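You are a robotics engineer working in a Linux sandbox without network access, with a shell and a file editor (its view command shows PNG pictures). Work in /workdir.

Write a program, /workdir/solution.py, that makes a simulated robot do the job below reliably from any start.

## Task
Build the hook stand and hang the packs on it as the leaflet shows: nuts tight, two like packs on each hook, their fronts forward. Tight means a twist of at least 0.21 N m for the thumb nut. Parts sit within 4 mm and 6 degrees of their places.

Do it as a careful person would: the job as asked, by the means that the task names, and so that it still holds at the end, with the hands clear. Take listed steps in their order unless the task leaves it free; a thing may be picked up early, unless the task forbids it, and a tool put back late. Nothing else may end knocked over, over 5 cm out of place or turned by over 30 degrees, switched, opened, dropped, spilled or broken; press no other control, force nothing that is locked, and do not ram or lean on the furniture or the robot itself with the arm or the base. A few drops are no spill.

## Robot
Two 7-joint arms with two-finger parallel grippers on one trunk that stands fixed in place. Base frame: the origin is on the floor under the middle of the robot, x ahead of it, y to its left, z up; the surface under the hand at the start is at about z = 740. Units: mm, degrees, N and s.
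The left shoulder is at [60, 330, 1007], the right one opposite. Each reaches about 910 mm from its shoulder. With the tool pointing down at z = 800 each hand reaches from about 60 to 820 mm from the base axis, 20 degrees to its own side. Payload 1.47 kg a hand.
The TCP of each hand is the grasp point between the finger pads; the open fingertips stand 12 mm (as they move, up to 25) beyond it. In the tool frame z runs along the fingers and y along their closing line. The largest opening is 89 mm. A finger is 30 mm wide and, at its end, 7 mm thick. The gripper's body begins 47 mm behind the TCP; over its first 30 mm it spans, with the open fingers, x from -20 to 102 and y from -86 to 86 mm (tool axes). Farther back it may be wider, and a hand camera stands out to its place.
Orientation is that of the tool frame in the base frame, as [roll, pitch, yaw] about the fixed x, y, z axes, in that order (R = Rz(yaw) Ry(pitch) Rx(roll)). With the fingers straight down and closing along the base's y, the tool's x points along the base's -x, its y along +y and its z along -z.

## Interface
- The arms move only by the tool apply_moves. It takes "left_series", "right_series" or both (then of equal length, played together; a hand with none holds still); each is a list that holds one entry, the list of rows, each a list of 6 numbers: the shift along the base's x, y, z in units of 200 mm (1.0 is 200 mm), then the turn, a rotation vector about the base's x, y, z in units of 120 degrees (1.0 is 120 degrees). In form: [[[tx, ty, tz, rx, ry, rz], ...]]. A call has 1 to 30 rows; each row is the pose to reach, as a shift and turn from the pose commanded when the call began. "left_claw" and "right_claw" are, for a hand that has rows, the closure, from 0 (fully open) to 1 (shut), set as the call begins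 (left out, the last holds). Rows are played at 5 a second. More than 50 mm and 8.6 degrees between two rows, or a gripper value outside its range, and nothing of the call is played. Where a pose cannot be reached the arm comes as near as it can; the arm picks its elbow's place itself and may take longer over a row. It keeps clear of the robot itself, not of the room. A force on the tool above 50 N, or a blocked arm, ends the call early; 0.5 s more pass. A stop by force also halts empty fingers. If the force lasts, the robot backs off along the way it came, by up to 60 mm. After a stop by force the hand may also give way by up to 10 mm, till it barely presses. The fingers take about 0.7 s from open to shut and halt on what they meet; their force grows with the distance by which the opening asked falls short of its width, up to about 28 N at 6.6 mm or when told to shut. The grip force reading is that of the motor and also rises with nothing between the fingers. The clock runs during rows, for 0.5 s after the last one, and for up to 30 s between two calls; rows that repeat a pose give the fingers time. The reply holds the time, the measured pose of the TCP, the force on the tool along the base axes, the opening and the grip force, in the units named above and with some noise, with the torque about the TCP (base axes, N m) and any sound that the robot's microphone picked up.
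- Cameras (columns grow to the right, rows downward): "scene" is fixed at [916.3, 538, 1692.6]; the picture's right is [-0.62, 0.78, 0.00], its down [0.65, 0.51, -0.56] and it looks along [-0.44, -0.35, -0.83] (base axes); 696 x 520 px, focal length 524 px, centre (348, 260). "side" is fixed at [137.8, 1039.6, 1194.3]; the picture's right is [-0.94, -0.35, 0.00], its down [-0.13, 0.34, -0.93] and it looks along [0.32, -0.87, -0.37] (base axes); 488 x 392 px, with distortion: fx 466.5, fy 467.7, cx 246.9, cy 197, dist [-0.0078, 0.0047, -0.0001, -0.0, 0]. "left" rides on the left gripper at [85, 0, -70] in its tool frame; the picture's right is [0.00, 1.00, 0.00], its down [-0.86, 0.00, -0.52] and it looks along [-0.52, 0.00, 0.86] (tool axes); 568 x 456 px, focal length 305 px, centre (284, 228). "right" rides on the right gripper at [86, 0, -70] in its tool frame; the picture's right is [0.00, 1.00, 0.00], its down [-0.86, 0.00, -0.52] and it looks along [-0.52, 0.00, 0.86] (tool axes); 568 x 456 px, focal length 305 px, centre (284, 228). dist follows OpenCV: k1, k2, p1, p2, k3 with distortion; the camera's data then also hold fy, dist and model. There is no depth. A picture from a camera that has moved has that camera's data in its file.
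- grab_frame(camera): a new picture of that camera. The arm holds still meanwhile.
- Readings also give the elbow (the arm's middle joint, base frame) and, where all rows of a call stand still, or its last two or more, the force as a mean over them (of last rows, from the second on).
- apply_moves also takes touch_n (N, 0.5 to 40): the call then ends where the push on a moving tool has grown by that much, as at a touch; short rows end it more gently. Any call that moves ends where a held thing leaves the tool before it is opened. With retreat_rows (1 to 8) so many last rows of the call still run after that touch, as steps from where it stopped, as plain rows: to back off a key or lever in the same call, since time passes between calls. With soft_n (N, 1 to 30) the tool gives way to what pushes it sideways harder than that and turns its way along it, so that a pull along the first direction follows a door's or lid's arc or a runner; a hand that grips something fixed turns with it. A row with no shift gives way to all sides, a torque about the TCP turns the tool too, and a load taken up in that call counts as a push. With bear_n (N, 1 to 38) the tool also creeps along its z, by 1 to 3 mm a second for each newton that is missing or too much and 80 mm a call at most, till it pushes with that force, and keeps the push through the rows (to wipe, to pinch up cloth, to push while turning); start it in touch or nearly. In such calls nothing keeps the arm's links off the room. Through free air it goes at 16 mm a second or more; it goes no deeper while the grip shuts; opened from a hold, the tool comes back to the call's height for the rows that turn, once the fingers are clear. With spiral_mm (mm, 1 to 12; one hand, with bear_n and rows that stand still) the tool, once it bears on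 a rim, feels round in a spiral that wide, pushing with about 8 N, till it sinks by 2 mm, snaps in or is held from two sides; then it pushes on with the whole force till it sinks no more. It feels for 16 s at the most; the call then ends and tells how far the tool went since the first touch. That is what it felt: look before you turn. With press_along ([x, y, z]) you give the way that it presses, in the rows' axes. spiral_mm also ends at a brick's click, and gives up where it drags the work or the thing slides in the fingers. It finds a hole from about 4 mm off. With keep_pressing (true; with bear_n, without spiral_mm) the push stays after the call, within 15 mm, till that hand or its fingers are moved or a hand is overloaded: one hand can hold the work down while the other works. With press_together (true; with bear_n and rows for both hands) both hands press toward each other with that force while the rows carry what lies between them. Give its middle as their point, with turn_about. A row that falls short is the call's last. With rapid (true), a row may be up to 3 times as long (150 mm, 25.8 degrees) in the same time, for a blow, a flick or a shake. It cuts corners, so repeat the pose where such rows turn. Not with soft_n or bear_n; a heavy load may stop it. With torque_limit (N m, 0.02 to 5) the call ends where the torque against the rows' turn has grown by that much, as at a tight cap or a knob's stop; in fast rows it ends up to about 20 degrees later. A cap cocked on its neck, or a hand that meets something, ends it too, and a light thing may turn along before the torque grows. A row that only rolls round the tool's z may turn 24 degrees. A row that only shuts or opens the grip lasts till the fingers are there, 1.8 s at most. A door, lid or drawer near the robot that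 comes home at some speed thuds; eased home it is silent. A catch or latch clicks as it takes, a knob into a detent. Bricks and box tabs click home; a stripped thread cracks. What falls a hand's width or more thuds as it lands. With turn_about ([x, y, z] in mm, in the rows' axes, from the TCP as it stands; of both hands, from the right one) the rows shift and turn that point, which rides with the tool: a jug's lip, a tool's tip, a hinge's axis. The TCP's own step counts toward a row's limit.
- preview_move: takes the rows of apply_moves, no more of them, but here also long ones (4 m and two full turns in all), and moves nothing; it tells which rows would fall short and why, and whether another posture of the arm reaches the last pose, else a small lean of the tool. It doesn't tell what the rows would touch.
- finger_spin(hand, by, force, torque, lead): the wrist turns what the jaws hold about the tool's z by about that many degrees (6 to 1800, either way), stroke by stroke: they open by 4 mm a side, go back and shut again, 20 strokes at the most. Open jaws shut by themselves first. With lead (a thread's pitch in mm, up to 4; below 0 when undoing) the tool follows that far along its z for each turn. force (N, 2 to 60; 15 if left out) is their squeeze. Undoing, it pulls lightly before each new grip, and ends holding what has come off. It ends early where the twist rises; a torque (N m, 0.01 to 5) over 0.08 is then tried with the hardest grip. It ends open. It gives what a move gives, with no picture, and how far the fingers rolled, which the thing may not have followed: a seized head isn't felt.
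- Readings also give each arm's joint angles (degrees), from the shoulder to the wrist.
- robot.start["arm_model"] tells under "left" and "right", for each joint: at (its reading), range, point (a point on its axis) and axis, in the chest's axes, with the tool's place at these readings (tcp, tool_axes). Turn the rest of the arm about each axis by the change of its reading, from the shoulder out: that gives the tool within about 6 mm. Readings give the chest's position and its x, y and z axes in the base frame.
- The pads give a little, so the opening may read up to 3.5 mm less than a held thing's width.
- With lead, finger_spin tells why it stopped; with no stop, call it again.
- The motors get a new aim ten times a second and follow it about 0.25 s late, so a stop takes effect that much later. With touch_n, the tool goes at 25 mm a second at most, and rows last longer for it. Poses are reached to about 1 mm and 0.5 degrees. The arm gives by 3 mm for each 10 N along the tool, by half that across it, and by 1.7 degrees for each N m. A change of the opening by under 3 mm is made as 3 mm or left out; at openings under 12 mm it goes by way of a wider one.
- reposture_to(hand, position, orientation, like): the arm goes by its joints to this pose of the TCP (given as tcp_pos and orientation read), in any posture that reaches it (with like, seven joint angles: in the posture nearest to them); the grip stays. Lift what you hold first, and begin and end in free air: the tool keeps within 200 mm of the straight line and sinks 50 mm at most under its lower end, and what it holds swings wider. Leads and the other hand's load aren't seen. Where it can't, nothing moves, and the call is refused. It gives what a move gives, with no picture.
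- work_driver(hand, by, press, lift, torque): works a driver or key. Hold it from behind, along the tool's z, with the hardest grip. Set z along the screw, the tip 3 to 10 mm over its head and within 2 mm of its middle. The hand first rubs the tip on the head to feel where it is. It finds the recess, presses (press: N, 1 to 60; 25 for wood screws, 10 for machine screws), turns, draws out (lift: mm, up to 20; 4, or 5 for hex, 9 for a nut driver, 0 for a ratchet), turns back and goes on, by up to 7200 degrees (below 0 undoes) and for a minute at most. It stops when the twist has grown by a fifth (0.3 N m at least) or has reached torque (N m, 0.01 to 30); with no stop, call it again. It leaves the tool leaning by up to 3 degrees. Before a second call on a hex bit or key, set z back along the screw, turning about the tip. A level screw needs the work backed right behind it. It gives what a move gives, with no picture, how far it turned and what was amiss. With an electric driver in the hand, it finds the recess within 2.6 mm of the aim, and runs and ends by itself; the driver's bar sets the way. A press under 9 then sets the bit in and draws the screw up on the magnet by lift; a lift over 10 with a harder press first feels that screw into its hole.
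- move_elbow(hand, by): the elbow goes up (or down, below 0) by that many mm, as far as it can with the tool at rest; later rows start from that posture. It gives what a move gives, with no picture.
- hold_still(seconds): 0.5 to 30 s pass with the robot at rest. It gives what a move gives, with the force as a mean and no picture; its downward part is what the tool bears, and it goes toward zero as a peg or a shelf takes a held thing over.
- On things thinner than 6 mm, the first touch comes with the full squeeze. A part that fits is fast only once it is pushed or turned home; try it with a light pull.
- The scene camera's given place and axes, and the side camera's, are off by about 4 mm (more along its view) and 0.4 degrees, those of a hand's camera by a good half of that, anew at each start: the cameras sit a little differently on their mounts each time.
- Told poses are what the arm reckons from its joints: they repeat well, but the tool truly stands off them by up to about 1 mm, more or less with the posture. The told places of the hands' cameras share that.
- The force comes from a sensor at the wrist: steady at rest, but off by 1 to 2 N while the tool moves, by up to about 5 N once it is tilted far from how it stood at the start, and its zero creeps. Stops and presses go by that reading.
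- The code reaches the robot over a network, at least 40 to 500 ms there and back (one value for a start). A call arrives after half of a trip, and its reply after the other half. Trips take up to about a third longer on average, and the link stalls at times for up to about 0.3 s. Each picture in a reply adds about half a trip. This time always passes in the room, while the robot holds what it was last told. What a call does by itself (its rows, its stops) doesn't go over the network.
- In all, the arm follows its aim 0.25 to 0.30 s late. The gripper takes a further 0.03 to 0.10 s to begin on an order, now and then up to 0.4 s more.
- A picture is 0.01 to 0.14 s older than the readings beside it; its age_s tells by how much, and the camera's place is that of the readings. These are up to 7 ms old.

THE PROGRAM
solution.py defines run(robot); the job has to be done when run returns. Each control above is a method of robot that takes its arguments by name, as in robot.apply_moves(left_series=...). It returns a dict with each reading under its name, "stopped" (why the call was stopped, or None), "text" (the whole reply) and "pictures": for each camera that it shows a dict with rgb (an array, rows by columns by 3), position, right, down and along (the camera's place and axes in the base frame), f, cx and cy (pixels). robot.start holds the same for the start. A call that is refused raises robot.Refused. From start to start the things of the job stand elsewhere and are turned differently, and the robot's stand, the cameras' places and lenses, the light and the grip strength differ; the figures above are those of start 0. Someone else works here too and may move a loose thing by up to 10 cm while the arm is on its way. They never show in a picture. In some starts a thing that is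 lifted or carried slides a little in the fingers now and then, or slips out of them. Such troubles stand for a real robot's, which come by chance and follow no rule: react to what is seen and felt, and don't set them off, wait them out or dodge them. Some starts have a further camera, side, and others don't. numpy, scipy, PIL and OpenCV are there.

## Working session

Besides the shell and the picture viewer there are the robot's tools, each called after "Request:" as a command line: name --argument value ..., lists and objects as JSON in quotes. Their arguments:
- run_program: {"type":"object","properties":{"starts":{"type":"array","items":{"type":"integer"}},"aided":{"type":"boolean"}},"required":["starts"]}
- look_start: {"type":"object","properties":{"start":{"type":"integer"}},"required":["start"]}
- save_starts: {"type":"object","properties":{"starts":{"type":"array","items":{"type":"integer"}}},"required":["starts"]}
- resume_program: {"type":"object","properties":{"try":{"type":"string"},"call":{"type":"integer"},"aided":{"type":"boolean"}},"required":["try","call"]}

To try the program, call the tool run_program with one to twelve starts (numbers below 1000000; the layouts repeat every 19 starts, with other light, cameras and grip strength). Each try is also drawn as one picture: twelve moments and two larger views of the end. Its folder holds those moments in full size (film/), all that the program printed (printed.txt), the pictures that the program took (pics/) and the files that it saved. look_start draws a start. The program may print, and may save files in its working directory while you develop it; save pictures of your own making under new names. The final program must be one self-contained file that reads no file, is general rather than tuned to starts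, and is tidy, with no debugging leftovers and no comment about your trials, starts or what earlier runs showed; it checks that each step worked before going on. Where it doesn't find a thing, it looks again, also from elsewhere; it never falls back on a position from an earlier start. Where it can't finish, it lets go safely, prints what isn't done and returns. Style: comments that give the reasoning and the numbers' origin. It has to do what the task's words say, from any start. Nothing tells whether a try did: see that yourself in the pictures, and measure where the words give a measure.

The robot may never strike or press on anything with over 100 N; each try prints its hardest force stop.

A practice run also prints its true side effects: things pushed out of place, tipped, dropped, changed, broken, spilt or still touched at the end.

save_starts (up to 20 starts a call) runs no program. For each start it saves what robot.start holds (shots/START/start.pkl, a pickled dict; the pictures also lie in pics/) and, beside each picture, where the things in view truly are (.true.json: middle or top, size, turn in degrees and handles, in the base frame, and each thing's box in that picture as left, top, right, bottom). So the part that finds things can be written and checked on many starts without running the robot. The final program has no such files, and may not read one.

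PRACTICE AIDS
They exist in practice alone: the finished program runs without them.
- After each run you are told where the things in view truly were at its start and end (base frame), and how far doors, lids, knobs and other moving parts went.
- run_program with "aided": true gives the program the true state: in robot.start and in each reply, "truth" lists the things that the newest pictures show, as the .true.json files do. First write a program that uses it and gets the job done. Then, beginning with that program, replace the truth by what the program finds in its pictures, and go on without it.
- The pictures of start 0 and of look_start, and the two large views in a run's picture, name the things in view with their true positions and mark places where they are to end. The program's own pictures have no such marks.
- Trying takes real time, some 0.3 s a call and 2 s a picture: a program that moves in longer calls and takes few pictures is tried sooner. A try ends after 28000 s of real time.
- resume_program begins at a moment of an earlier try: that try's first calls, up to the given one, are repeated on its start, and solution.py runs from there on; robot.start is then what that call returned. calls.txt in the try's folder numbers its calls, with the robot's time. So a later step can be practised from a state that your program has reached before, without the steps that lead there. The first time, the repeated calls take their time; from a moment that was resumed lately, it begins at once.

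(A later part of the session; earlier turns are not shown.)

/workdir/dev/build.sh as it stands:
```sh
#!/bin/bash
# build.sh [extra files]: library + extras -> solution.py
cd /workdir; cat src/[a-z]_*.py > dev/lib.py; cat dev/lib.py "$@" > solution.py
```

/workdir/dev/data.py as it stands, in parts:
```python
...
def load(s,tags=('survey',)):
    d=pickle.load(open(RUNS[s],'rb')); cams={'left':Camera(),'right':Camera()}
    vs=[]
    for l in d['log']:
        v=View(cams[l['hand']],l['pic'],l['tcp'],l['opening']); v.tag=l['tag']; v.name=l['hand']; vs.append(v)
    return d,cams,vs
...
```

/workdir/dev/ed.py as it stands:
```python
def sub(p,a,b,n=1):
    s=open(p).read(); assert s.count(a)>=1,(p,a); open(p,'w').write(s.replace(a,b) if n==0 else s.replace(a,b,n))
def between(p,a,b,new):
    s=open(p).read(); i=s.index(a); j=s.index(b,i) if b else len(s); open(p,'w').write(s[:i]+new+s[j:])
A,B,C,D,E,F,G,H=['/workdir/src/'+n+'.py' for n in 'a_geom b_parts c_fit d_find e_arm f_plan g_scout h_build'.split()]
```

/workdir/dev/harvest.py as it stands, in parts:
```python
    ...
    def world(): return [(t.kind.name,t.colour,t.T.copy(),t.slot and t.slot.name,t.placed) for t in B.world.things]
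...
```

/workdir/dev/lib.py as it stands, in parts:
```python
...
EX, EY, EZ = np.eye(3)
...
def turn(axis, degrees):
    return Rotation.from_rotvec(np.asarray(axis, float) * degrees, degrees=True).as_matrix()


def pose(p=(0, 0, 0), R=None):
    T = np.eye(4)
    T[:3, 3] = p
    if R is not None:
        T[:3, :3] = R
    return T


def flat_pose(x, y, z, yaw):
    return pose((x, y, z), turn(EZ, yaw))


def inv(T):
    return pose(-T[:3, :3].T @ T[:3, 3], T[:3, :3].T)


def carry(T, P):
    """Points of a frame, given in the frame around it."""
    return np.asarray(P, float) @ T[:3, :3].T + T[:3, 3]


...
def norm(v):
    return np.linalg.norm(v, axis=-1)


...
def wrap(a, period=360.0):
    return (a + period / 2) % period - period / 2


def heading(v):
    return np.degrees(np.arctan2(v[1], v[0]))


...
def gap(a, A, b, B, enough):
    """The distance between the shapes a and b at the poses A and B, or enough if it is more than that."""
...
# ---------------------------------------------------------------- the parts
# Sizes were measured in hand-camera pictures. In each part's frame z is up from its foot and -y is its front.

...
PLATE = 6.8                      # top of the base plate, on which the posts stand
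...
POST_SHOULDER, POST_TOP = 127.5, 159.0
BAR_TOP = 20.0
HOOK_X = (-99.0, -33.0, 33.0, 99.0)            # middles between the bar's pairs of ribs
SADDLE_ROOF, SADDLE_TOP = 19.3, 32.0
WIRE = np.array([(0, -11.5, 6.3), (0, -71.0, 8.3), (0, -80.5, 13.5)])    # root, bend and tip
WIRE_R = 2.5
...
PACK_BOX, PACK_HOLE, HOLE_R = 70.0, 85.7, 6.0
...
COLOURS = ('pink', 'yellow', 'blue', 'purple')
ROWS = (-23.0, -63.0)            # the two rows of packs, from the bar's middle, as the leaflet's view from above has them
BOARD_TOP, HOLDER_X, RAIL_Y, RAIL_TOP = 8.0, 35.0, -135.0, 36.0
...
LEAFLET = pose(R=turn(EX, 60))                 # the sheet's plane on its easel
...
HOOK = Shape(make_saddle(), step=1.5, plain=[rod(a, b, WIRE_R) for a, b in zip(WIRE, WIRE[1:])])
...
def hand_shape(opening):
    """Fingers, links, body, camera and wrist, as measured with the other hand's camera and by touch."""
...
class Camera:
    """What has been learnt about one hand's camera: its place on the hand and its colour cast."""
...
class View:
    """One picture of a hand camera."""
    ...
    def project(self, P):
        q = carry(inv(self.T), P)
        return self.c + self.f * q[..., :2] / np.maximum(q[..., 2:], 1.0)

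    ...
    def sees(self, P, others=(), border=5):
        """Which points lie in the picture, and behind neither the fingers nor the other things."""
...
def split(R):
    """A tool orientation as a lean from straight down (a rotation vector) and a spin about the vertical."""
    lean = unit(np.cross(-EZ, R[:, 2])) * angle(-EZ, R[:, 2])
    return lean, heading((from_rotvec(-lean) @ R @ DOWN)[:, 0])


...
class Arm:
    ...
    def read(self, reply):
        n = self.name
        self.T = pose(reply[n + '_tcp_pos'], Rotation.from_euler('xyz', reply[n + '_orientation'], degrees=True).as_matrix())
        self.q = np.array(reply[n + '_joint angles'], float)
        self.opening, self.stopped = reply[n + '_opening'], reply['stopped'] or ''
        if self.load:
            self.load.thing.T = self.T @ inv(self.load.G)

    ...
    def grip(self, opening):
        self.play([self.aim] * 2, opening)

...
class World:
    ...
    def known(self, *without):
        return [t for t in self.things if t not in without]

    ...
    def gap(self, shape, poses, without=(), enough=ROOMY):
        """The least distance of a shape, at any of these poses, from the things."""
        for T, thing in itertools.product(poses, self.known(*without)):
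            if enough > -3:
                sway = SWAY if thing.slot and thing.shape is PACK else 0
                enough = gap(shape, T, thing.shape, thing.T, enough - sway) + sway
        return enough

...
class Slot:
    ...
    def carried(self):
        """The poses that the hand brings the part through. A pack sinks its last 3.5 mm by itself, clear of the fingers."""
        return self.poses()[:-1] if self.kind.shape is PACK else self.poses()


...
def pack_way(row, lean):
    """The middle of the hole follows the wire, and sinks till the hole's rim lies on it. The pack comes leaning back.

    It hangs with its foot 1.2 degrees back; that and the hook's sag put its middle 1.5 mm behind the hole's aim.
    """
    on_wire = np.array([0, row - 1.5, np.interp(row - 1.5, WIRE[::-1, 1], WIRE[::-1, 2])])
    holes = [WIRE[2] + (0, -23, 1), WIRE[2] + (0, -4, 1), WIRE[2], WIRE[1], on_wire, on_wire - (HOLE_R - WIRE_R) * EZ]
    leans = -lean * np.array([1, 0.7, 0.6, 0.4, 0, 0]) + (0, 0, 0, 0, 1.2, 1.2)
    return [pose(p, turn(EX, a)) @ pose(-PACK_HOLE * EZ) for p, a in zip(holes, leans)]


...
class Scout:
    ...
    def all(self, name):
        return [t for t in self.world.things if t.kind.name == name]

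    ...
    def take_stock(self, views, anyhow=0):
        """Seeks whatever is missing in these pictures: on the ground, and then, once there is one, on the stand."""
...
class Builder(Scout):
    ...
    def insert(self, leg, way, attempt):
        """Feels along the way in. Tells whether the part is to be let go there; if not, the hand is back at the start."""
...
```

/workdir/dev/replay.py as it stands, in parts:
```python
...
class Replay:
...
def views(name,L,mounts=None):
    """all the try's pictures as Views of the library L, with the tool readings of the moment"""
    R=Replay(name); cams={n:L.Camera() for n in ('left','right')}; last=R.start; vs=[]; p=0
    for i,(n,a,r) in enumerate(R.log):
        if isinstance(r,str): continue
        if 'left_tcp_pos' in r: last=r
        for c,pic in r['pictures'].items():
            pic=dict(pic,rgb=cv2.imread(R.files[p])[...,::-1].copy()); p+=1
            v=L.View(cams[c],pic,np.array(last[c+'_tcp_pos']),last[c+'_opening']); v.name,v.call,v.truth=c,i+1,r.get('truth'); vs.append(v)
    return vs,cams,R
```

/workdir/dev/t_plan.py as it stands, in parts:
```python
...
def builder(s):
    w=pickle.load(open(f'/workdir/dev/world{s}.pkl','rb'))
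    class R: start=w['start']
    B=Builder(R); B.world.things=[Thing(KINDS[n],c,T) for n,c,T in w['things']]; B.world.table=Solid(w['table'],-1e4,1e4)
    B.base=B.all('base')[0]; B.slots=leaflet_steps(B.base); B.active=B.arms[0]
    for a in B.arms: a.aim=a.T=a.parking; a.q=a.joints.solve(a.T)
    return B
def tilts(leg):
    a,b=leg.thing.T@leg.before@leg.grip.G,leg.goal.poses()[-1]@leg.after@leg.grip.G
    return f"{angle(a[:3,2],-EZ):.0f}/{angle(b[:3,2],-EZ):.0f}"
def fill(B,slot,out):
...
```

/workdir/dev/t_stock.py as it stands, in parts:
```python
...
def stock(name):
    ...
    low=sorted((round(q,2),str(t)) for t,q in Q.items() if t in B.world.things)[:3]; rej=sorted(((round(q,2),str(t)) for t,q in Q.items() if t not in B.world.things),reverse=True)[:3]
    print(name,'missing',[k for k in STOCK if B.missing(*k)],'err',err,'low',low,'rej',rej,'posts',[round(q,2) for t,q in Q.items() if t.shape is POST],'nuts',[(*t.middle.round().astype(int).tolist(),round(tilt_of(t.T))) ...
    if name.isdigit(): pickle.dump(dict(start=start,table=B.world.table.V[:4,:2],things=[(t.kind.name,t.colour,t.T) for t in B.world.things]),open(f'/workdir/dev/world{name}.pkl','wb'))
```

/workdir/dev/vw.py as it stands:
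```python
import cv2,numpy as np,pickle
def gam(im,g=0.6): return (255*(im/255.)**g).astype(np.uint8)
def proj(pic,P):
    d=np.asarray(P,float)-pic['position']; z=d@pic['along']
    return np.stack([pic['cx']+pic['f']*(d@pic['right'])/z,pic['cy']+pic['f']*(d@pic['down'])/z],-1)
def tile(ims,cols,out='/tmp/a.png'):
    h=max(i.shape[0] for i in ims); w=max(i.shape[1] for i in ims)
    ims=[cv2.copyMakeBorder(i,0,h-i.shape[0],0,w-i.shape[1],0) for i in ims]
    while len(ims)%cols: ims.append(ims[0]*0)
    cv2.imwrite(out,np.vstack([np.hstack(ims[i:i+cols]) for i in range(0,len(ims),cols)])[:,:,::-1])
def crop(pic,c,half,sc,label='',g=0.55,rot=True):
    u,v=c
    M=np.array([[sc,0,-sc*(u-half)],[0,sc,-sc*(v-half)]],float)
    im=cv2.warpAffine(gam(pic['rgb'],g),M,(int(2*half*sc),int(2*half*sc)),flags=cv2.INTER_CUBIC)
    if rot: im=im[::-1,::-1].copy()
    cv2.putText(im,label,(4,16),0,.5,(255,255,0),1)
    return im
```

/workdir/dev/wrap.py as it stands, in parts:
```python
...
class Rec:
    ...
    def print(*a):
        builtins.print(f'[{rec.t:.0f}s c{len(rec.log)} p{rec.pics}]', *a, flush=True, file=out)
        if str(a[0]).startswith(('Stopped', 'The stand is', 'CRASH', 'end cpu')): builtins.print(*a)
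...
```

View /tmp/a.png

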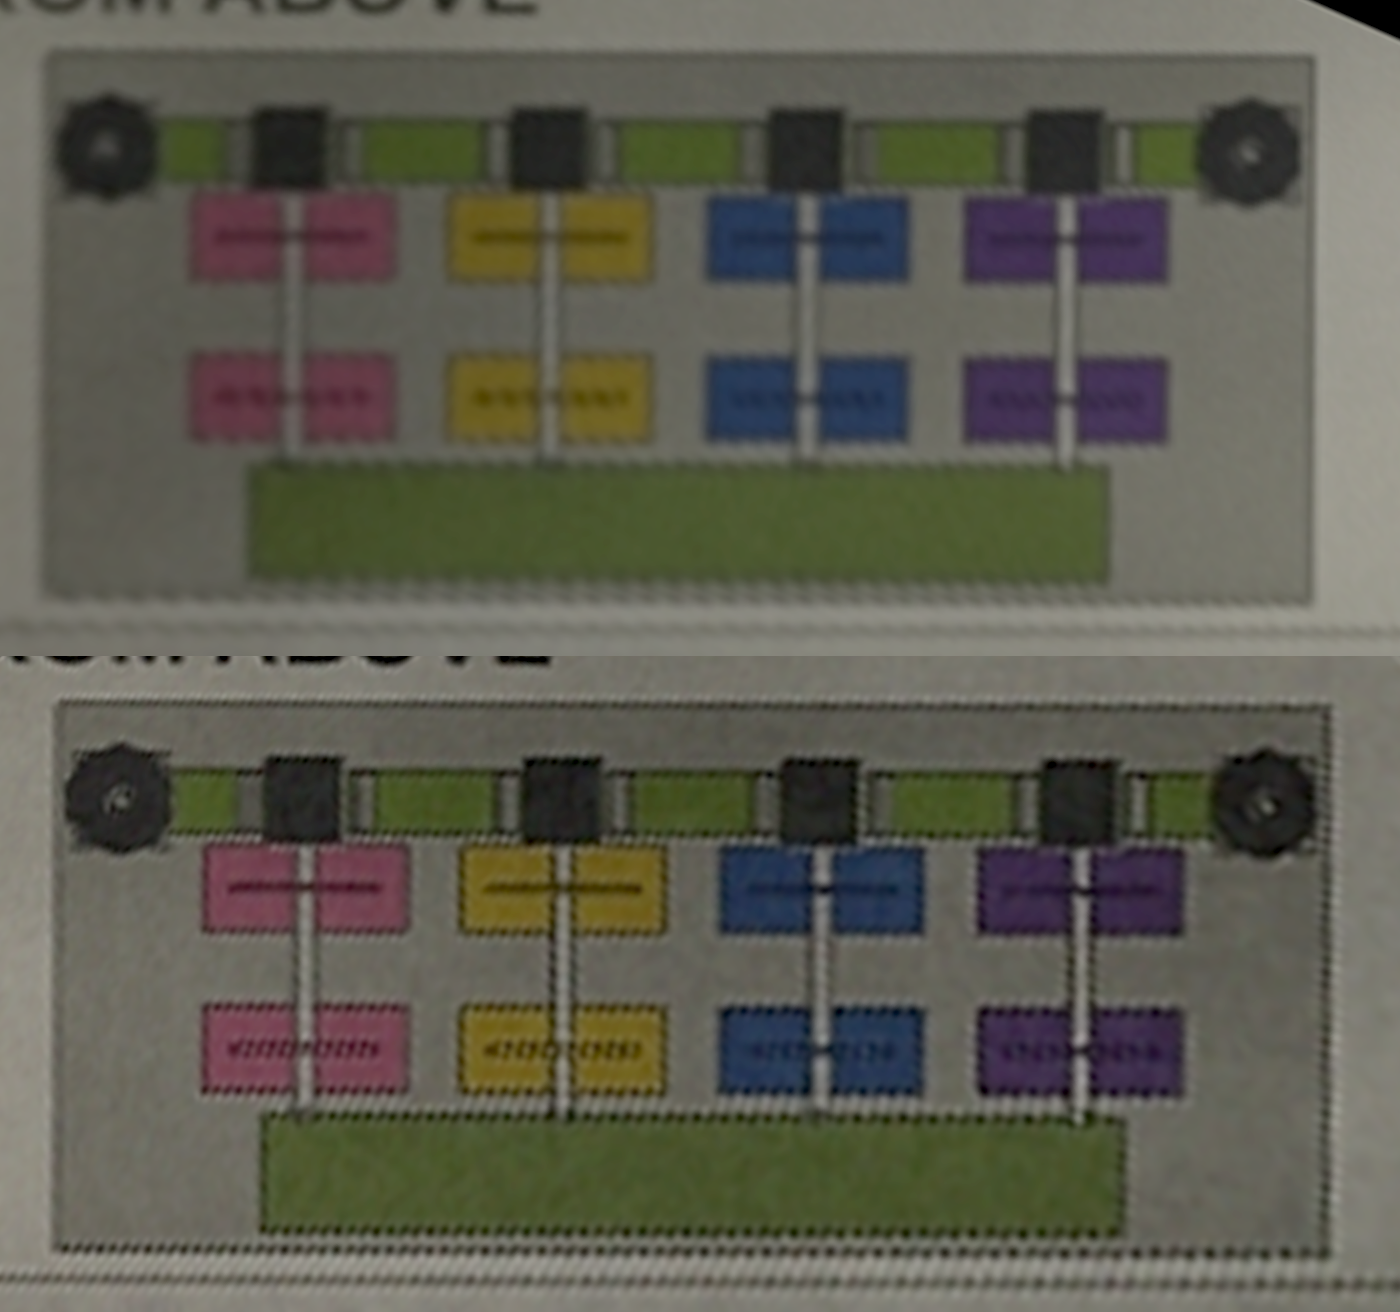

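```bash
cd /workdir && cat > dev/t_rel.py <<'EOF'
"""hung packs by the truth: middle in the base's frame and in the hook's, against the leaflet's rows"""
import sys,pickle; sys.path.insert(0,'/workdir/dev')
from lib import *
np.set_printoptions(suppress=True,linewidth=200,precision=2)
TR=(-22.2,-63.2); A={0:[],1:[]}; Hs=[]; Bs=[]
for name in sys.argv[1:]:
    d=pickle.load(open(f'/workdir/runs/{name}/rec.pkl','rb'))
    trs=[r['truth'] for n,k,r in d['log'] if not isinstance(r,str) and r.get('truth')]
    tr=max(trs[-12:][::-1],key=len)
    g=lambda k:[t for t in tr if k in t['name']]
    b=g('base')[0]; bar=g('crossbar')[0]
    # the yaw from the posts is finer than the rounded one
    ps=[np.array(t['centre']) for t in g('post')]; yaw=b['yaw']+wrap(heading(ps[0]-ps[1])-b['yaw'],180) if len(ps)==2 else b['yaw']
    B=flat_pose(*b['centre'][:2],740,yaw); Bs.append(carry(inv(B),bar['centre']))
    for t in g('pack'):
        p=carry(inv(B),t['centre'])-(0,45,0); row=int(p[1]<-43); i=np.argmin(abs(np.array(HOOK_X)-p[0]))
        h=min(g('saddle'),key=lambda h:abs(carry(inv(B),h['centre'])[0]-p[0])); hc=carry(inv(B),h['centre'])-(0,45,0)
        H=pose(hc,turn(EX,h['tilt']+0.0))@pose(-HOOK.middle); q=carry(inv(H),p); Hs.append(np.r_[hc-(HOOK_X[i],0,0),h['tilt']])
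        nom_z=np.interp(TR[row],WIRE[::-1,1],WIRE[::-1,2])-(HOLE_R-WIRE_R)-PACK_HOLE+49.25
        if p[2]>80: A[row].append(np.r_[p-(HOOK_X[i],TR[row],nom_z+PLATE+POST_SHOULDER+BAR_TOP-SADDLE_ROOF),q-(0,TR[row],nom_z)])
for r in A: a=np.array(A[r]); print('row',r,len(a),'base frame | hook frame: mean',a.mean(0),'sd',a.std(0),'worst',norm(a[:,:3]).max().round(1),norm(a[:,3:]).max().round(1))
print('hook middle',np.mean(Hs,0),'nominal',HOOK.middle+(0,0,PLATE+POST_SHOULDER+BAR_TOP-SADDLE_ROOF),'bar',np.mean(Bs,0),np.std(Bs,0))
EOF
python3 dev/t_rel.py $(ls runs | grep ^029_ | grep -v 321); grep -h "pack sits" runs/029_*/log.txt | awk '{print $4 " " $5, $9}' | sort | awk '{a[$2]=a[$2]" "$3} END{for(k in a) print k, a[k]}'
```

```text
row 0 44 base frame | hook frame: mean [ 0.24 -1.35  0.29 -0.11 -2.85  0.52] sd [0.74 0.72 0.   0.38 0.71 0.07] worst 3.4 4.5
row 1 44 base frame | hook frame: mean [ 0.38 -0.19 -2.09  0.03 -1.68  0.3 ] sd [0.69 0.88 0.   0.48 0.78 0.16] worst 3.1 4.0
hook middle [  0.35 -36.26 150.     3.09] nominal [  0.   -35.15 150.85] bar [  0.29  45.05 147.  ] [0.31 0.43 0.  ]
front  0.2 0.3 0.4 0.4 0.4 0.4 0.4 0.4 0.4 0.4 0.4 0.5 0.5 0.5 0.6 0.6 0.6 0.6 0.6 0.6 0.6 0.6 0.7 0.7 0.7 0.7 0.7 0.7 0.7 0.8 0.8 0.8 0.8 0.8 0.8 1.0 1.0 1.0 1.1 1.2 1.3 1.5 1.8 2.1
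back  0.1 0.3 0.4 0.4 0.5 0.5 0.5 0.5 0.5 0.6 0.6 0.7 0.7 0.7 0.7 0.7 0.8 0.8 0.8 0.8 0.8 0.8 0.8 0.8 0.9 0.9 0.9 0.9 0.9 0.9 0.9 0.9 1.0 1.0 1.0 1.0 1.0 1.0 1.1 1.2 1.2 1.3 1.3 1.4 1.6 1.6
```

```bash
cd /workdir && python3 - <<'EOF'
import sys; sys.path.insert(0,'dev')
from ed import *
sub(B,"ROWS = (-23.0, -63.0) ","ROWS = (-22.2, -63.2) ")
sub(F,'''    It hangs with its foot 1.2 degrees back; that and the hook's sag put its middle 1.5 mm behind the hole's aim.
''','''    Left to itself it hangs with its foot 1.2 degrees back, so it is let go like that and does not swing.
''')
sub(F,"on_wire = np.array([0, row - 1.5, np.interp(row - 1.5, WIRE[::-1, 1], WIRE[::-1, 2])])","on_wire = np.array([0, row, np.interp(row, WIRE[::-1, 1], WIRE[::-1, 2])])")
EOF
bash dev/build.sh dev/wrap.py; cat dev/t_plan.py; (python3 dev/t_plan.py 0 1 2 3 4 5 6 7 8 9 > /tmp/s1.txt 2>&1 & python3 dev/t_plan.py 10 11 12 13 14 15 16 17 18 > /tmp/s2.txt 2>&1; wait); cat /tmp/s1.txt /tmp/s2.txt | cut -c1-260 | tail -80
```

```text
import os; os.environ['OMP_NUM_THREADS']=os.environ['OPENBLAS_NUM_THREADS']='1'
import sys,pickle,time; sys.path.insert(0,'/workdir/dev')
from lib import *
def builder(s):
    w=pickle.load(open(f'/workdir/dev/world{s}.pkl','rb'))
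    class R: start=w['start']
    B=Builder(R); B.world.things=[Thing(KINDS[n],c,T) for n,c,T in w['things']]; B.world.table=Solid(w['table'],-1e4,1e4)
    B.base=B.all('base')[0]; B.slots=leaflet_steps(B.base); B.active=B.arms[0]
    for a in B.arms: a.aim=a.T=a.parking; a.q=a.joints.solve(a.T)
    return B
def tilts(leg):
    a,b=leg.thing.T@leg.before@leg.grip.G,leg.goal.poses()[-1]@leg.after@leg.grip.G
    return f"{angle(a[:3,2],-EZ):.0f}/{angle(b[:3,2],-EZ):.0f}"
def fill(B,slot,out):
    for k in range(5):
        t0=time.time()
        try: leg=B.choose(slot)
        except Trouble: out.append(f'FAIL:{slot.name}({time.time()-t0:.0f}s)'); return False
        dt=time.time()-t0; tl=tilts(leg)
        out.append(f"{leg.arm.name[0].upper()}{leg.thing.kind.name[0] if leg.thing.shape is not POST else 'o'}{'' if leg.goal is slot else '>spot'+'^'*(leg.goal.spare>0)}{leg.cost:.0f}"+('' if tl=='0/0' else f'[{tl}]')+(f'({dt:.0f}s)' if dt>1.5 else ''))
        B.active=leg.arm; leg.thing.T=leg.goal.poses()[-1] if leg.goal.mates else leg.goal.T; leg.thing.seen_by=leg.arm
        for m in leg.goal.mates: m.thing.seen_by=leg.arm
        if leg.goal is slot: slot.thing=leg.thing; leg.thing.slot=slot; leg.thing.placed=True; return True
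    out.append('LOOP:'+slot.name); return False
if __name__=='__main__':
    for s in map(int,sys.argv[1:]):
        B=builder(s); out=[]
        for slot in B.slots:
            if not fill(B,slot,out): break
        print(s,' '.join(out),flush=True)
0 Lo5 Lo3 Lb5 Ln4 Ln6 Lh5 Lh5 Lh8[8/8] Lh>spot34[60/30](3s) Lh>spot23[23/68] Lh2 Lp11[15/16] Lp7[0/1] Lp6[0/1] Lp9[8/9] Rp11[0/1] Rp7[0/1] Rp8[0/1] Rp7[0/1]
1 Lo5 Lo9[15/15](2s) Lb5 Ln6 Ln>spot5 Rn11 Lh11(2s) Lh6 Lh11(2s) Lh>spot12[15/15](4s) Lh7[15/15] Rp14[8/9] Rp8[0/1] Rp8[0/1] Rp13[8/9](2s) Rp4[0/1] Rp5[0/1] Rp5[0/1] Rp5[0/1]
2 Lo5 Lo10[23/23](3s) Lb5 Ln6 Ln>spot7 Rn11 Rh7 Rh11 Lh13 Lh12[15/15] Rp12[8/9] Rp7[0/1] Rp8[0/1] Rp10[8/9] Rp4[0/1] Rp7[0/1] Rp5[0/1] Rp5[0/1]
3 Lo5 Lo3 Lb5 Ln6 Ln12 Lh5 Lh5 Lh6 Lh6 Rp14[8/9] Rp8[0/1] Rp9[0/1] Rp11[8/9] Rp4[0/1] Rp5[0/1] Rp11[7/6] Rp6[0/1]
4 Lo5 Lo14[30/30](8s) Lb10[7/8] Ln4 Ln>spot9[8/8](2s) Rn11 Lh11 Lh10[7/8](3s) Lh>spot5(5s) Lh8[15/15](2s) Lh>spot33[53/53](4s) Rh12(2s) Rp9[8/9] Rp8[0/1] Rp8[0/1] Rp8[8/9](2s) Rp5[0/1] Rp7[0/1] Rp6[0/1] Rp11[8/6]
Traceback (most recent call last):
  File "/workdir/dev/t_plan.py", line 27, in <module>
    B=builder(s); out=[]
  File "/workdir/dev/t_plan.py", line 5, in builder
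    w=pickle.load(open(f'/workdir/dev/world{s}.pkl','rb'))
                  ~~~~^^^^^^^^^^^^^^^^^^^^^^^^^^^^^^^^^^^
FileNotFoundError: [Errno 2] No such file or directory: '/workdir/dev/world5.pkl'
Traceback (most recent call last):
  File "/workdir/dev/t_plan.py", line 27, in <module>
    B=builder(s); out=[]
  File "/workdir/dev/t_plan.py", line 5, in builder
    w=pickle.load(open(f'/workdir/dev/world{s}.pkl','rb'))
                  ~~~~^^^^^^^^^^^^^^^^^^^^^^^^^^^^^^^^^^^
FileNotFoundError: [Errno 2] No such file or directory: '/workdir/dev/world10.pkl'
```

```bash
cd /workdir && ls dev/world*; cat > /tmp/mk.py <<'EOF'
import sys; sys.path.insert(0,'/workdir/dev')
from t_stock import *
for name in sys.argv[1:]:
    B,vs,truth,start=stock(name); B.take_stock(vs); n=int(name.split('start')[1])%19
    pickle.dump(dict(start=start,table=B.world.table.V[:4,:2],things=[(t.kind.name,t.colour,t.T) for t in B.world.things]),open(f'/workdir/dev/world{n}.pkl','wb')); print(n,len(B.world.things))
EOF
(python3 /tmp/mk.py 029_start309 & python3 /tmp/mk.py 024_start200; wait)
(python3 dev/t_plan.py 5 6 7 8 9 10 11 > /tmp/s1.txt 2>&1 & python3 dev/t_plan.py 12 13 14 15 16 17 18 > /tmp/s2.txt 2>&1; wait); cat /tmp/s1.txt /tmp/s2.txt | cut -c1-330 | tail -80
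```

```text
dev/world0.pkl
dev/world1.pkl
dev/world12.pkl
dev/world13.pkl
dev/world14.pkl
dev/world16.pkl
dev/world17.pkl
dev/world18.pkl
dev/world2.pkl
dev/world3.pkl
dev/world4.pkl
dev/world6.pkl
dev/world8.pkl
dev/world9.pkl
10 20
5 20
5 Lo5 Lo3 Lb5 Ln4 Ln7 Lh6 Lh6 Lh6 Lh7[8/8] Lp7[7/9](2s) Lp6[0/1](2s) Lp6[0/1] Lp9[8/9](2s) Rp11[0/1] Rp8[0/1] Rp8[0/1] Rp9[0/1]
6 Lo5 Lo6[8/8] Lb5 Ln4 Rn12 Rh7[2/0] Rh6 Lh14[8/8] Lh7[8/8] Lp9[8/9] Rp11[0/1] Rp8[0/1] Rp10[8/9] Rp6[0/1] Rp6[0/1] Rp15[7/6] Rp5[0/1]
Traceback (most recent call last):
  File "/workdir/dev/t_plan.py", line 27, in <module>
    B=builder(s); out=[]
  File "/workdir/dev/t_plan.py", line 5, in builder
    w=pickle.load(open(f'/workdir/dev/world{s}.pkl','rb'))
                  ~~~~^^^^^^^^^^^^^^^^^^^^^^^^^^^^^^^^^^^
FileNotFoundError: [Errno 2] No such file or directory: '/workdir/dev/world7.pkl'
12 Lo22[45/45](29s) Lo3 Lb12[15/15] Ln>spot5 Rn11 Ln10 Rh13[2/0](5s) Rh8[7/8](2s) Rh11[15/15](2s) Lh15 Rp18[0/1](2s) Rp18[8/6](3s) Rp7[0/1] Rp16[0/1](2s) Rp6[7/6] Rp>spot3(5s) Rp8[8/6] Rp11[7/6] Rp>spot5[1/0](7s) Rp9[8/6]
13 Lo5 Lo14[30/30](9s) Lb9[8/8] Ln4 Ln>spot^30[38/53] Rn11 Lh10 Lh8 Lh14[15/15] Lh>spot27[38/53](2s) Rh12 Rp9[8/9] Rp26[8/6](4s) Rp8[0/1] Rp9[8/9](2s) Rp4[0/1] Rp>spot32[45/45](11s) Rp2[0/1] Rp5[0/1] Rp11[0/1]
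14 Lo5 Lo3 Lb5 Ln4 Ln5 Lh6 Lh6 Lh10 Lh>spot13[15/15](6s) Lh>spot21[30/60](2s) Lh2 Rp14[8/9] Rp8[0/1](2s) Rp8[0/1] Rp11[8/9] Rp4[0/1] Rp16[15/14] Rp6[0/1] Rp5[0/1]
Traceback (most recent call last):
  File "/workdir/dev/t_plan.py", line 27, in <module>
    B=builder(s); out=[]
  File "/workdir/dev/t_plan.py", line 5, in builder
    w=pickle.load(open(f'/workdir/dev/world{s}.pkl','rb'))
                  ~~~~^^^^^^^^^^^^^^^^^^^^^^^^^^^^^^^^^^^
FileNotFoundError: [Errno 2] No such file or directory: '/workdir/dev/world15.pkl'
```

```bash
cd /workdir && (python3 /tmp/mk.py 029_start311 024_start201 & python3 /tmp/mk.py 024_start205; wait); cat > /tmp/t6.py <<'EOF'
import sys; sys.path.insert(0,'/workdir/dev')
from t_plan import *
import lib
lib.ROWS=(float(sys.argv[1]),float(sys.argv[2]))
for s in map(int,sys.argv[3:]):
    B=builder(s); out=[]
    ch=B.choose
    def choose(slot):
        leg=ch(slot)
        if leg.goal is slot and slot.kind.name=='pack':
            tools=[P@leg.after@leg.grip.G for P in slot.carried()]; W=B.world
            r=[(round(gap(hand_shape(leg.grip.width+sp)[0],tools[-1],t.shape,t.T,9),1),str(t)) for sp in (4.5,) for t in W.known(leg.thing)]
            print('  ',slot.name,round(leg.cost,1),tilts(leg),leg.grip.G[:3,3].round(),leg.grip.cost,sorted(r)[:3])
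        return leg
    B.choose=choose
    for slot in B.slots:
        if not fill(B,slot,out): break
EOF
(python3 /tmp/t6.py -24.5 -64.5 3 > /tmp/s1.txt & python3 /tmp/t6.py -22.2 -63.2 3 > /tmp/s2.txt; wait); cat /tmp/s1.txt /tmp/s2.txt | sed 's/np.float64//g'
```

```text
15 20
7 20
11 20
   back pink pack 14.2 8/9 [  0. -11.  83.] 1 [((8.9), 'post'), (9, 'bar'), (9, 'base')]
   back yellow pack 7.8 0/1 [ 0. -9. 83.] 1 [((2.2), 'pink pack'), ((8.6), 'hook'), ((8.6), 'hook')]
   back blue pack 8.8 0/1 [ 0. -9. 83.] 1 [((2.2), 'yellow pack'), ((8.6), 'hook'), ((8.6), 'hook')]
   back purple pack 9.0 0/1 [ 0. -9. 83.] 1 [((2.2), 'blue pack'), ((5.4), 'nut'), ((8.6), 'hook')]
   front pink pack 4.4 0/1 [ 0. -5. 77.] 0 [(9, 'bar'), (9, 'base'), (9, 'blue pack')]
   front yellow pack 5.4 0/1 [ 0. -5. 83.] 0.5 [((2.2), 'pink pack'), (9, 'bar'), (9, 'base')]
   front blue pack 11.0 7/6 [ 0. -3. 83.] 0.5 [((0.2), 'yellow pack'), (9, 'bar'), (9, 'base')]
   front purple pack 5.6 0/1 [ 0. -5. 83.] 0.5 [((2.2), 'blue pack'), (9, 'bar'), (9, 'base')]
   back pink pack 14.2 8/9 [  0. -11.  83.] 1 [((6.6), 'post'), ((8.0), 'nut'), ((8.7), 'bar')]
   back yellow pack 7.8 0/1 [ 0. -9. 83.] 1 [((2.2), 'pink pack'), ((6.3), 'hook'), ((6.3), 'hook')]
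   back blue pack 8.8 0/1 [ 0. -9. 83.] 1 [((2.2), 'yellow pack'), ((6.3), 'hook'), ((6.3), 'hook')]
   back purple pack 10.7 8/9 [  0. -11.  83.] 1 [((2.0), 'blue pack'), ((6.6), 'post'), ((8.0), 'nut')]
   front pink pack 4.4 0/1 [ 0. -5. 77.] 0 [(9, 'bar'), (9, 'base'), (9, 'blue pack')]
   front yellow pack 5.4 0/1 [ 0. -5. 83.] 0.5 [((2.2), 'pink pack'), (9, 'bar'), (9, 'base')]
   front blue pack 11.0 7/6 [ 0. -3. 83.] 0.5 [((0.2), 'yellow pack'), (9, 'bar'), (9, 'base')]
   front purple pack 5.6 0/1 [ 0. -5. 83.] 0.5 [((2.2), 'blue pack'), (9, 'bar'), (9, 'base')]
```

```bash
cd /workdir && cat dev/build.sh; head -30 solution.py; awk '{ if (length($0)>135) c++ } END {print c " long lines"}' dev/lib.py; cat > /tmp/t7.py <<'EOF'
import sys,glob; sys.path.insert(0,'/workdir/dev')
from replay import *
from lib import *
ims=[]
runs={}
for f in sorted(glob.glob('/workdir/runs/02[1249]_*/rec.pkl')): n=f.split('/')[-2]; runs[int(n.split('start')[1])%19]=n
for lay,name in sorted(runs.items()):
    R=Replay(name); w=pickle.load(open(f'/workdir/dev/world{lay}.pkl','rb')); E=[T for n,c,T in w['things'] if n=='easel'][0]
    cams={n:Camera() for n in ('left','right')}; last=R.start; p=0; best=(0,None)
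    F=E@LEAFLET; xs,ys=np.arange(5,200,.5),np.arange(100,0,-.5)
    P=carry(F,np.stack([*np.meshgrid(xs,ys),np.zeros((len(ys),len(xs)))],-1)); c=carry(F,[(22,17,0),(181,17,0),(181,85,0),(22,85,0),(100,50,0),(60,50,0),(140,50,0)])
    for i,(n,a,r) in enumerate(R.log):
        if isinstance(r,str): continue
        if 'left_tcp_pos' in r: last=r
        for k,pic in r['pictures'].items():
            pic=dict(pic,rgb=cv2.imread(R.files[p])[...,::-1].copy()); p+=1
            v=View(cams[k],pic,np.array(last[k+'_tcp_pos']),last[k+'_opening'])
            if v.sees(c).all() and (v.origin-c[4])@F[:3,2]>0:
                area=cv2.contourArea(np.float32(v.project(c[:4])))
                if area>best[0]: best=area,cv2.remap(v.rgb,*np.float32(v.project(P)).transpose(2,0,1),cv2.INTER_CUBIC)
        if p>=20: break
    im=gam(best[1],.7).copy(); cv2.putText(im,str(lay),(4,16),0,.6,(255,255,0),2); ims.append(im)
tile(ims,4)
EOF
(python3 /tmp/t7.py & python3 dev/t_plan.py 7 8 9 10 11 15 16 17 18 > /tmp/s2.txt 2>&1; wait); cat /tmp/s2.txt | cut -c1-330
```

```text
#!/bin/bash
# build.sh [extra files]: library + extras -> solution.py
cd /workdir; cat src/[a-z]_*.py > dev/lib.py; cat dev/lib.py "$@" > solution.py
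import itertools

import cv2
import numpy as np
from scipy import ndimage
from scipy.spatial.transform import Rotation

EX, EY, EZ = np.eye(3)


# ---------------------------------------------------------------- poses (4 x 4 matrices, mm, degrees)

def turn(axis, degrees):
    return Rotation.from_rotvec(np.asarray(axis, float) * degrees, degrees=True).as_matrix()


def pose(p=(0, 0, 0), R=None):
    T = np.eye(4)
    T[:3, 3] = p
    if R is not None:
        T[:3, :3] = R
    return T


def flat_pose(x, y, z, yaw):
    return pose((x, y, z), turn(EZ, yaw))


def inv(T):
    return pose(-T[:3, :3].T @ T[:3, 3], T[:3, :3].T)
18 long lines
7 Lo5 Lo11[22/23](5s) Lb5 Ln6 Ln>spot7[5/0] Rn11 Rh8(2s) Rh13[23/23] Lh14[8/8](2s) Lh18[23/23](2s) Rp12[8/9](4s) Rp6[0/1] Rp14[0/1](2s) Rp14[0/1](2s) Rp7[0/1] Rp7[0/1] Rp5[0/1] Rp6[0/1]
8 Lo5 Lo3 Lb5 Ln4 Ln5 Lh5 Lh6[9/0] Lh>spot13(2s) Lh3 Lh>spot11(2s) Lh2 Rp14[7/9] Rp8[0/1] Rp8[0/1] Rp10[8/9] Rp8[15/16] Rp6[0/1] Rp5[0/1] Rp7[0/1]
9 Lo7 Lo3 Lb5 Rn12 Ln>spot^34[60/30] Ln1 Lh6 Lh6 Lh6 Lh11 Rp14[7/9] Rp8[0/1] Rp8[0/1] Rp>spot7[7/8](5s) Rp7[8/9] Rp4[0/1] Rp7[0/1] Rp7[0/1] Rp13[7/6]
10 Lo5 Lo10[22/23](3s) Lb5 Ln4 Ln>spot5 Rn11 Rh8 Lh12 Lh6 Rh>spot17[15/15](3s) Rh4 Rp7[8/9] Rp8[0/1](4s) Rp8[0/1] Rp9[8/9] Rp5[0/1] Rp21[38/39](5s) Rp6[0/1] Rp5[0/1]
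11 Lo5 Lo4 Lb5 Ln4 Ln>spot6[2/0] Rn11 Rh8[2/0] Rh6[1/0] Rh7[8/8] Rh7[7/8] Rp7[8/9] Rp6[0/1](2s) Rp6[0/1] Rp8[8/9](2s) Rp6[0/1] Rp14[7/6] Rp7[0/1] Rp5[0/1]
15 Lo5 Lo5[8/8] Lb5 Ln6 Rn11 Lh10 Lh5 Lh8[7/8] Lh>spot9(2s) Lh2 Rp14[7/9](3s) Rp9[0/1](2s) Rp8[0/1](3s) Rp11[7/9] Rp5[8/6] Rp11[8/6](2s) Rp11[7/6] Rp5[0/1]
16 Lo5 Lo9[15/15] Lb5 Ln4 Ln>spot5 Rn11 Lh10 Lh5 Lh6 Lh>spot7 Lh6[8/8] Rp14[7/9] Rp8[0/1] Rp8[0/1] Rp12[7/9] Rp5[0/1] Rp5[0/1] Rp6[0/1] Rp6[0/1]
17 Lo5 Lo4 Lb5 Ln4 Ln>spot5 Rn12 Rh8(2s) Lh13 Lh7[8/8] Lh>spot6(3s) Lh2 Lp11[8/9] Lp6[0/1] Lp6[0/1] Rp16[8/9] Rp6[0/1] Rp8[0/1] Rp7[0/1] Rp9[8/9]
18 Lo11[23/22](7s) Lo3 Lb5 Ln>spot5 Rn11 Rn>spot10 Rn3 Rh7 Rh6 Rh10[7/8] Lh12 Rp12[8/9] Rp6[0/1] Rp6[0/1] Rp10[8/9](2s) Rp5[0/1] Rp6[0/1] Rp7[0/1] Rp>spot3(5s) Rp3[0/1]
```

View /tmp/a.png

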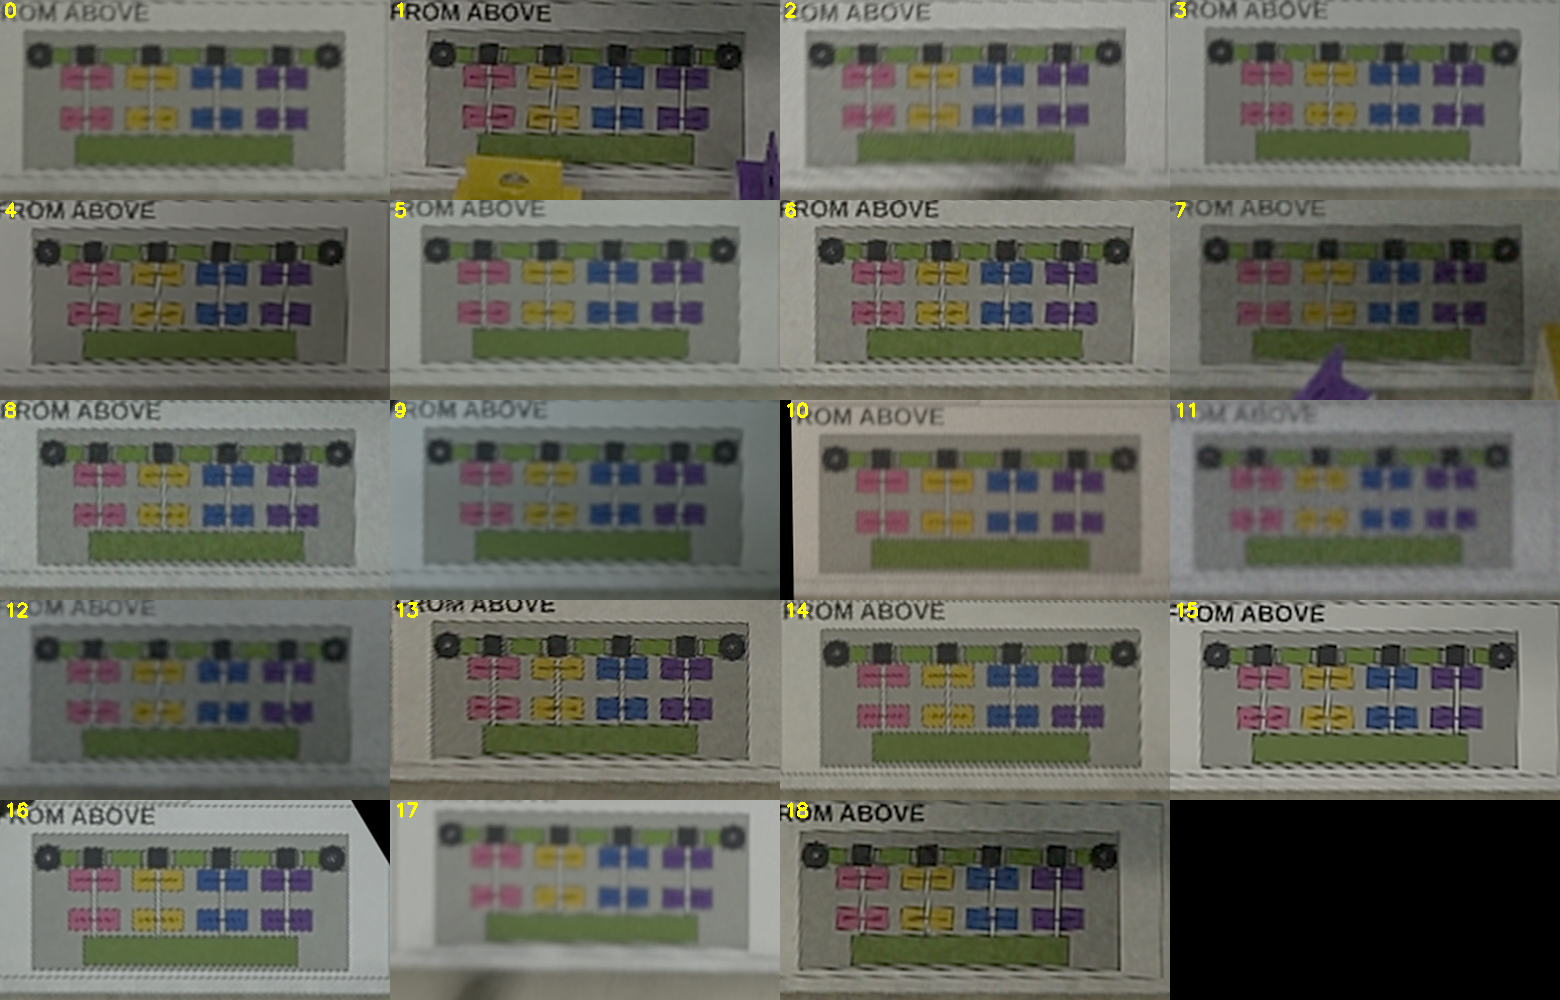

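```bash
cd /workdir && awk 'length($0)>130 {print FILENAME":"FNR": "$0}' src/*.py; python3 -m pyflakes dev/lib.py 2>&1 | head; python3 - <<'EOF'
import ast,re
src=open('/workdir/dev/lib.py').read(); t=ast.parse(src)
names=set()
for n in ast.walk(t):
    if isinstance(n,(ast.FunctionDef,ast.ClassDef)): names.add(n.name)
for n in t.body:
    if isinstance(n,ast.Assign):
        for x in ast.walk(n.targets[0]):
            if isinstance(x,ast.Name): names.add(x.id)
print([n for n in names if len(re.findall(r'\b'+n+r'\b',src))<2])
attrs=set(re.findall(r'self\.(\w+)',src)); print([a for a in attrs if len(re.findall(r'\.'+a+r'\b',src))<2])
EOF
```

```text
src/d_find.py:241:     detail = wire_seen(T, views, others) if kind.shape is HOOK else marks_seen(kind, T, colour, views, others) if kind.spots else 1
src/d_find.py:340:             P = np.vstack([o + rays * (normal @ (other - o)) / (rays @ normal)[:, None] for o, rays, other, normal in ((a, A, b, n), (b, B, a, m))])
src/d_find.py:347:         guesses += [fit(BAR, pose(p, np.c_[d, y, np.cross(d, y)] @ turn(EX, a)) @ pose((x, 0, -BAR_TOP / 2)), near, ANY_WAY, others, COARSE[1:5])
src/e_arm.py:74:         if min(norm(wrist[:2] - xy) for xy in (0, self.shoulder[:2] * (1, -1))) < 210 + 2 * margin or self.side * T[1, 3] < 2 * margin - 300:
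src/f_plan.py:70:             tall = [t.middle[:2] for t in self.known(*held) if t.kind.loose and not t.slot and carry(t.T, t.shape.V)[:, 2].max() > OVER_FLAT - 10]
src/f_plan.py:144:         return [w for u, v in zip(way, way[1:]) for w in np.linspace(u, v, per_row * int(np.ceil(self.joints.rows_between(u, v))) + 1)[1:]]
src/f_plan.py:185:             target = self.a + (self.b - self.a) * random.random(3)[[0, 0, 0, 1, 2, 2]] + random.normal(0, (110, 14, 0, 25, 10, 10))
src/f_plan.py:188:                 target = trees[i % 2][random.integers(len(trees[i % 2]))][-1] + random.normal((-20, 0, 40, 0, 0, 0), (40, 4, 25, 10, 8, 8))
src/f_plan.py:368:             self.answers[grip] = all(gap(hand_shape(grip.width + spare)[0], backed(grip.G, back), self.kind.shape, np.eye(4), 2) > 1.3
src/f_plan.py:397:           [([(0, 0, 21)], EY, 22.8, central({8.5: 0, 2: 2, -4: 4}), 0), (grid([0], (0, 5.5), [25]), EX, 19.8, central({12: 0, 5: 1, 0: 3}), 3)],
src/f_plan.py:402:           [([(0, -5, 64.5)], EX, 51.8, central({10: 0, 4: 0.5, 1: 6}), 0), ([(0, -9, 64.5)], EX, 51.8, central({4: 1, 1: 6.5}), 0),
src/f_plan.py:404:           [(grid([0], (-6, 6), (8, 36, 64)), EX, 51.8, BY_THE_TIPS, 6), (grid((-20, 20), [0], (8, 36, 64)), EY, 21.8, BY_THE_TIPS, 6)]))}
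src/f_plan.py:435:         T, steepest, sure = (place, STEEPEST, False) if isinstance(place, np.ndarray) else (place.poses()[-1], place.steepest, place.mates)
src/f_plan.py:453:             if len(found) < 4 and all(self.once((tools[-1].tobytes(), spare), lambda: self.room(grip.width + spare, tools[-1:])) >= SNUG
src/f_plan.py:479:                 if room >= SNUG and all(arm.joints.solve(P, 6) is not None for P in (backed(tool, hover), out[-1])) and self.grips.fits(grip):
src/f_plan.py:516:         return any(self.ask(arm, i, place, leaning) for i in np.argsort(costs)[:np.isfinite(costs).sum()] for arm in self.arm_costs)
src/f_plan.py:572:         return (self.leg(self.thing.T, slot) or self.detour(slot)) if self.possible(slot) and self.possible(self.thing.T) else None
src/f_plan.py:610:         for tilt, bearing, roll, bold in itertools.product((0, 15, 30, 45, 60, 70), range(0, 360, 20), range(0, 360, 45), (0, 0.5, 2)):
src/f_plan.py:619:             if (best and cost + strokes[0][0] > best.cost - 1) or self.room(0, [tool]) < 3 or self.world.hand_room(0, coming[::-1], (), 4) < 3:
src/f_plan.py:624:                 if (best is None or total < best.cost) and all(self.reaches(arm, T) for T in ends) and self.room(0, line(ends[1:], 12)) >= 3:
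src/f_plan.py:625:                     best = Leg(arm, thing, Grip(inv(thing.T) @ tool, 0), Spot(shifted(thing.T, d)), (total, np.eye(4), 0, 115, [d]), (0, np.eye(4), 0))
src/g_scout.py:76:         rows = next(filter(None, (Router(self.world, arm, T).rows() for T in [usual] + others if arm.joints.solve(T, 0) is not None)), None)
src/g_scout.py:152:             if not thing.slot and tilt_of(thing.T) < 30 and min(thing.kind.differ(thing.T, P)[0] for P in line(slot.poses(), 3)) < 12:
src/g_scout.py:242:                 T, quality = match(thing.kind, thing.colour, thing.middle[:2], views, maps, known, floor_of(thing.kind, thing.T), anyhow, [thing.T])
src/g_scout.py:288:             fits = [fit(close_shape(thing), P @ pose(R=turn(EZ, a)), views, SEATED, others) for P in way for a in (0, -12, 12, -28, 28)]
src/g_scout.py:298:         # Some of the tolerance is left for the measuring, till setting the part anew has not helped. One that others hold in stays.
src/h_build.py:33:             leg = cheapest(p.leg(p.thing.T, slot) for p in planners) or next(filter(None, (p.first_leg(slot) for p in planners)), None)
src/h_build.py:53:         near = {t: t.shape.distance(carry(inv(t.T), points[place is not slot])) for t in self.world.known(thing) if t.kind.loose and not t.slot}
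python3.13: No module named pyflakes
['SADDLE_TOP', '__str__', 'run']
['recoil', 'advance', 'insert', 'check_stand', 'low_way', 'find_base', 'explore', 'strokes', 'calibrated', 'unwind', 'candidates', 'comes_out', 'converge', 'free_wire', 'risk', 'tidy_up', 'choose', 'review', 'lift', 'tighten', 'let_go', 'take', 'check_grip', 'in_the_open', 'wake', 'find_edges', 'transfer', 'detour', 'search', 'reaches', 'make_room', 'ways', 'WRIST', 'flat_tops', 'pick', 'by_the_stand', 'locate', 'place']
```

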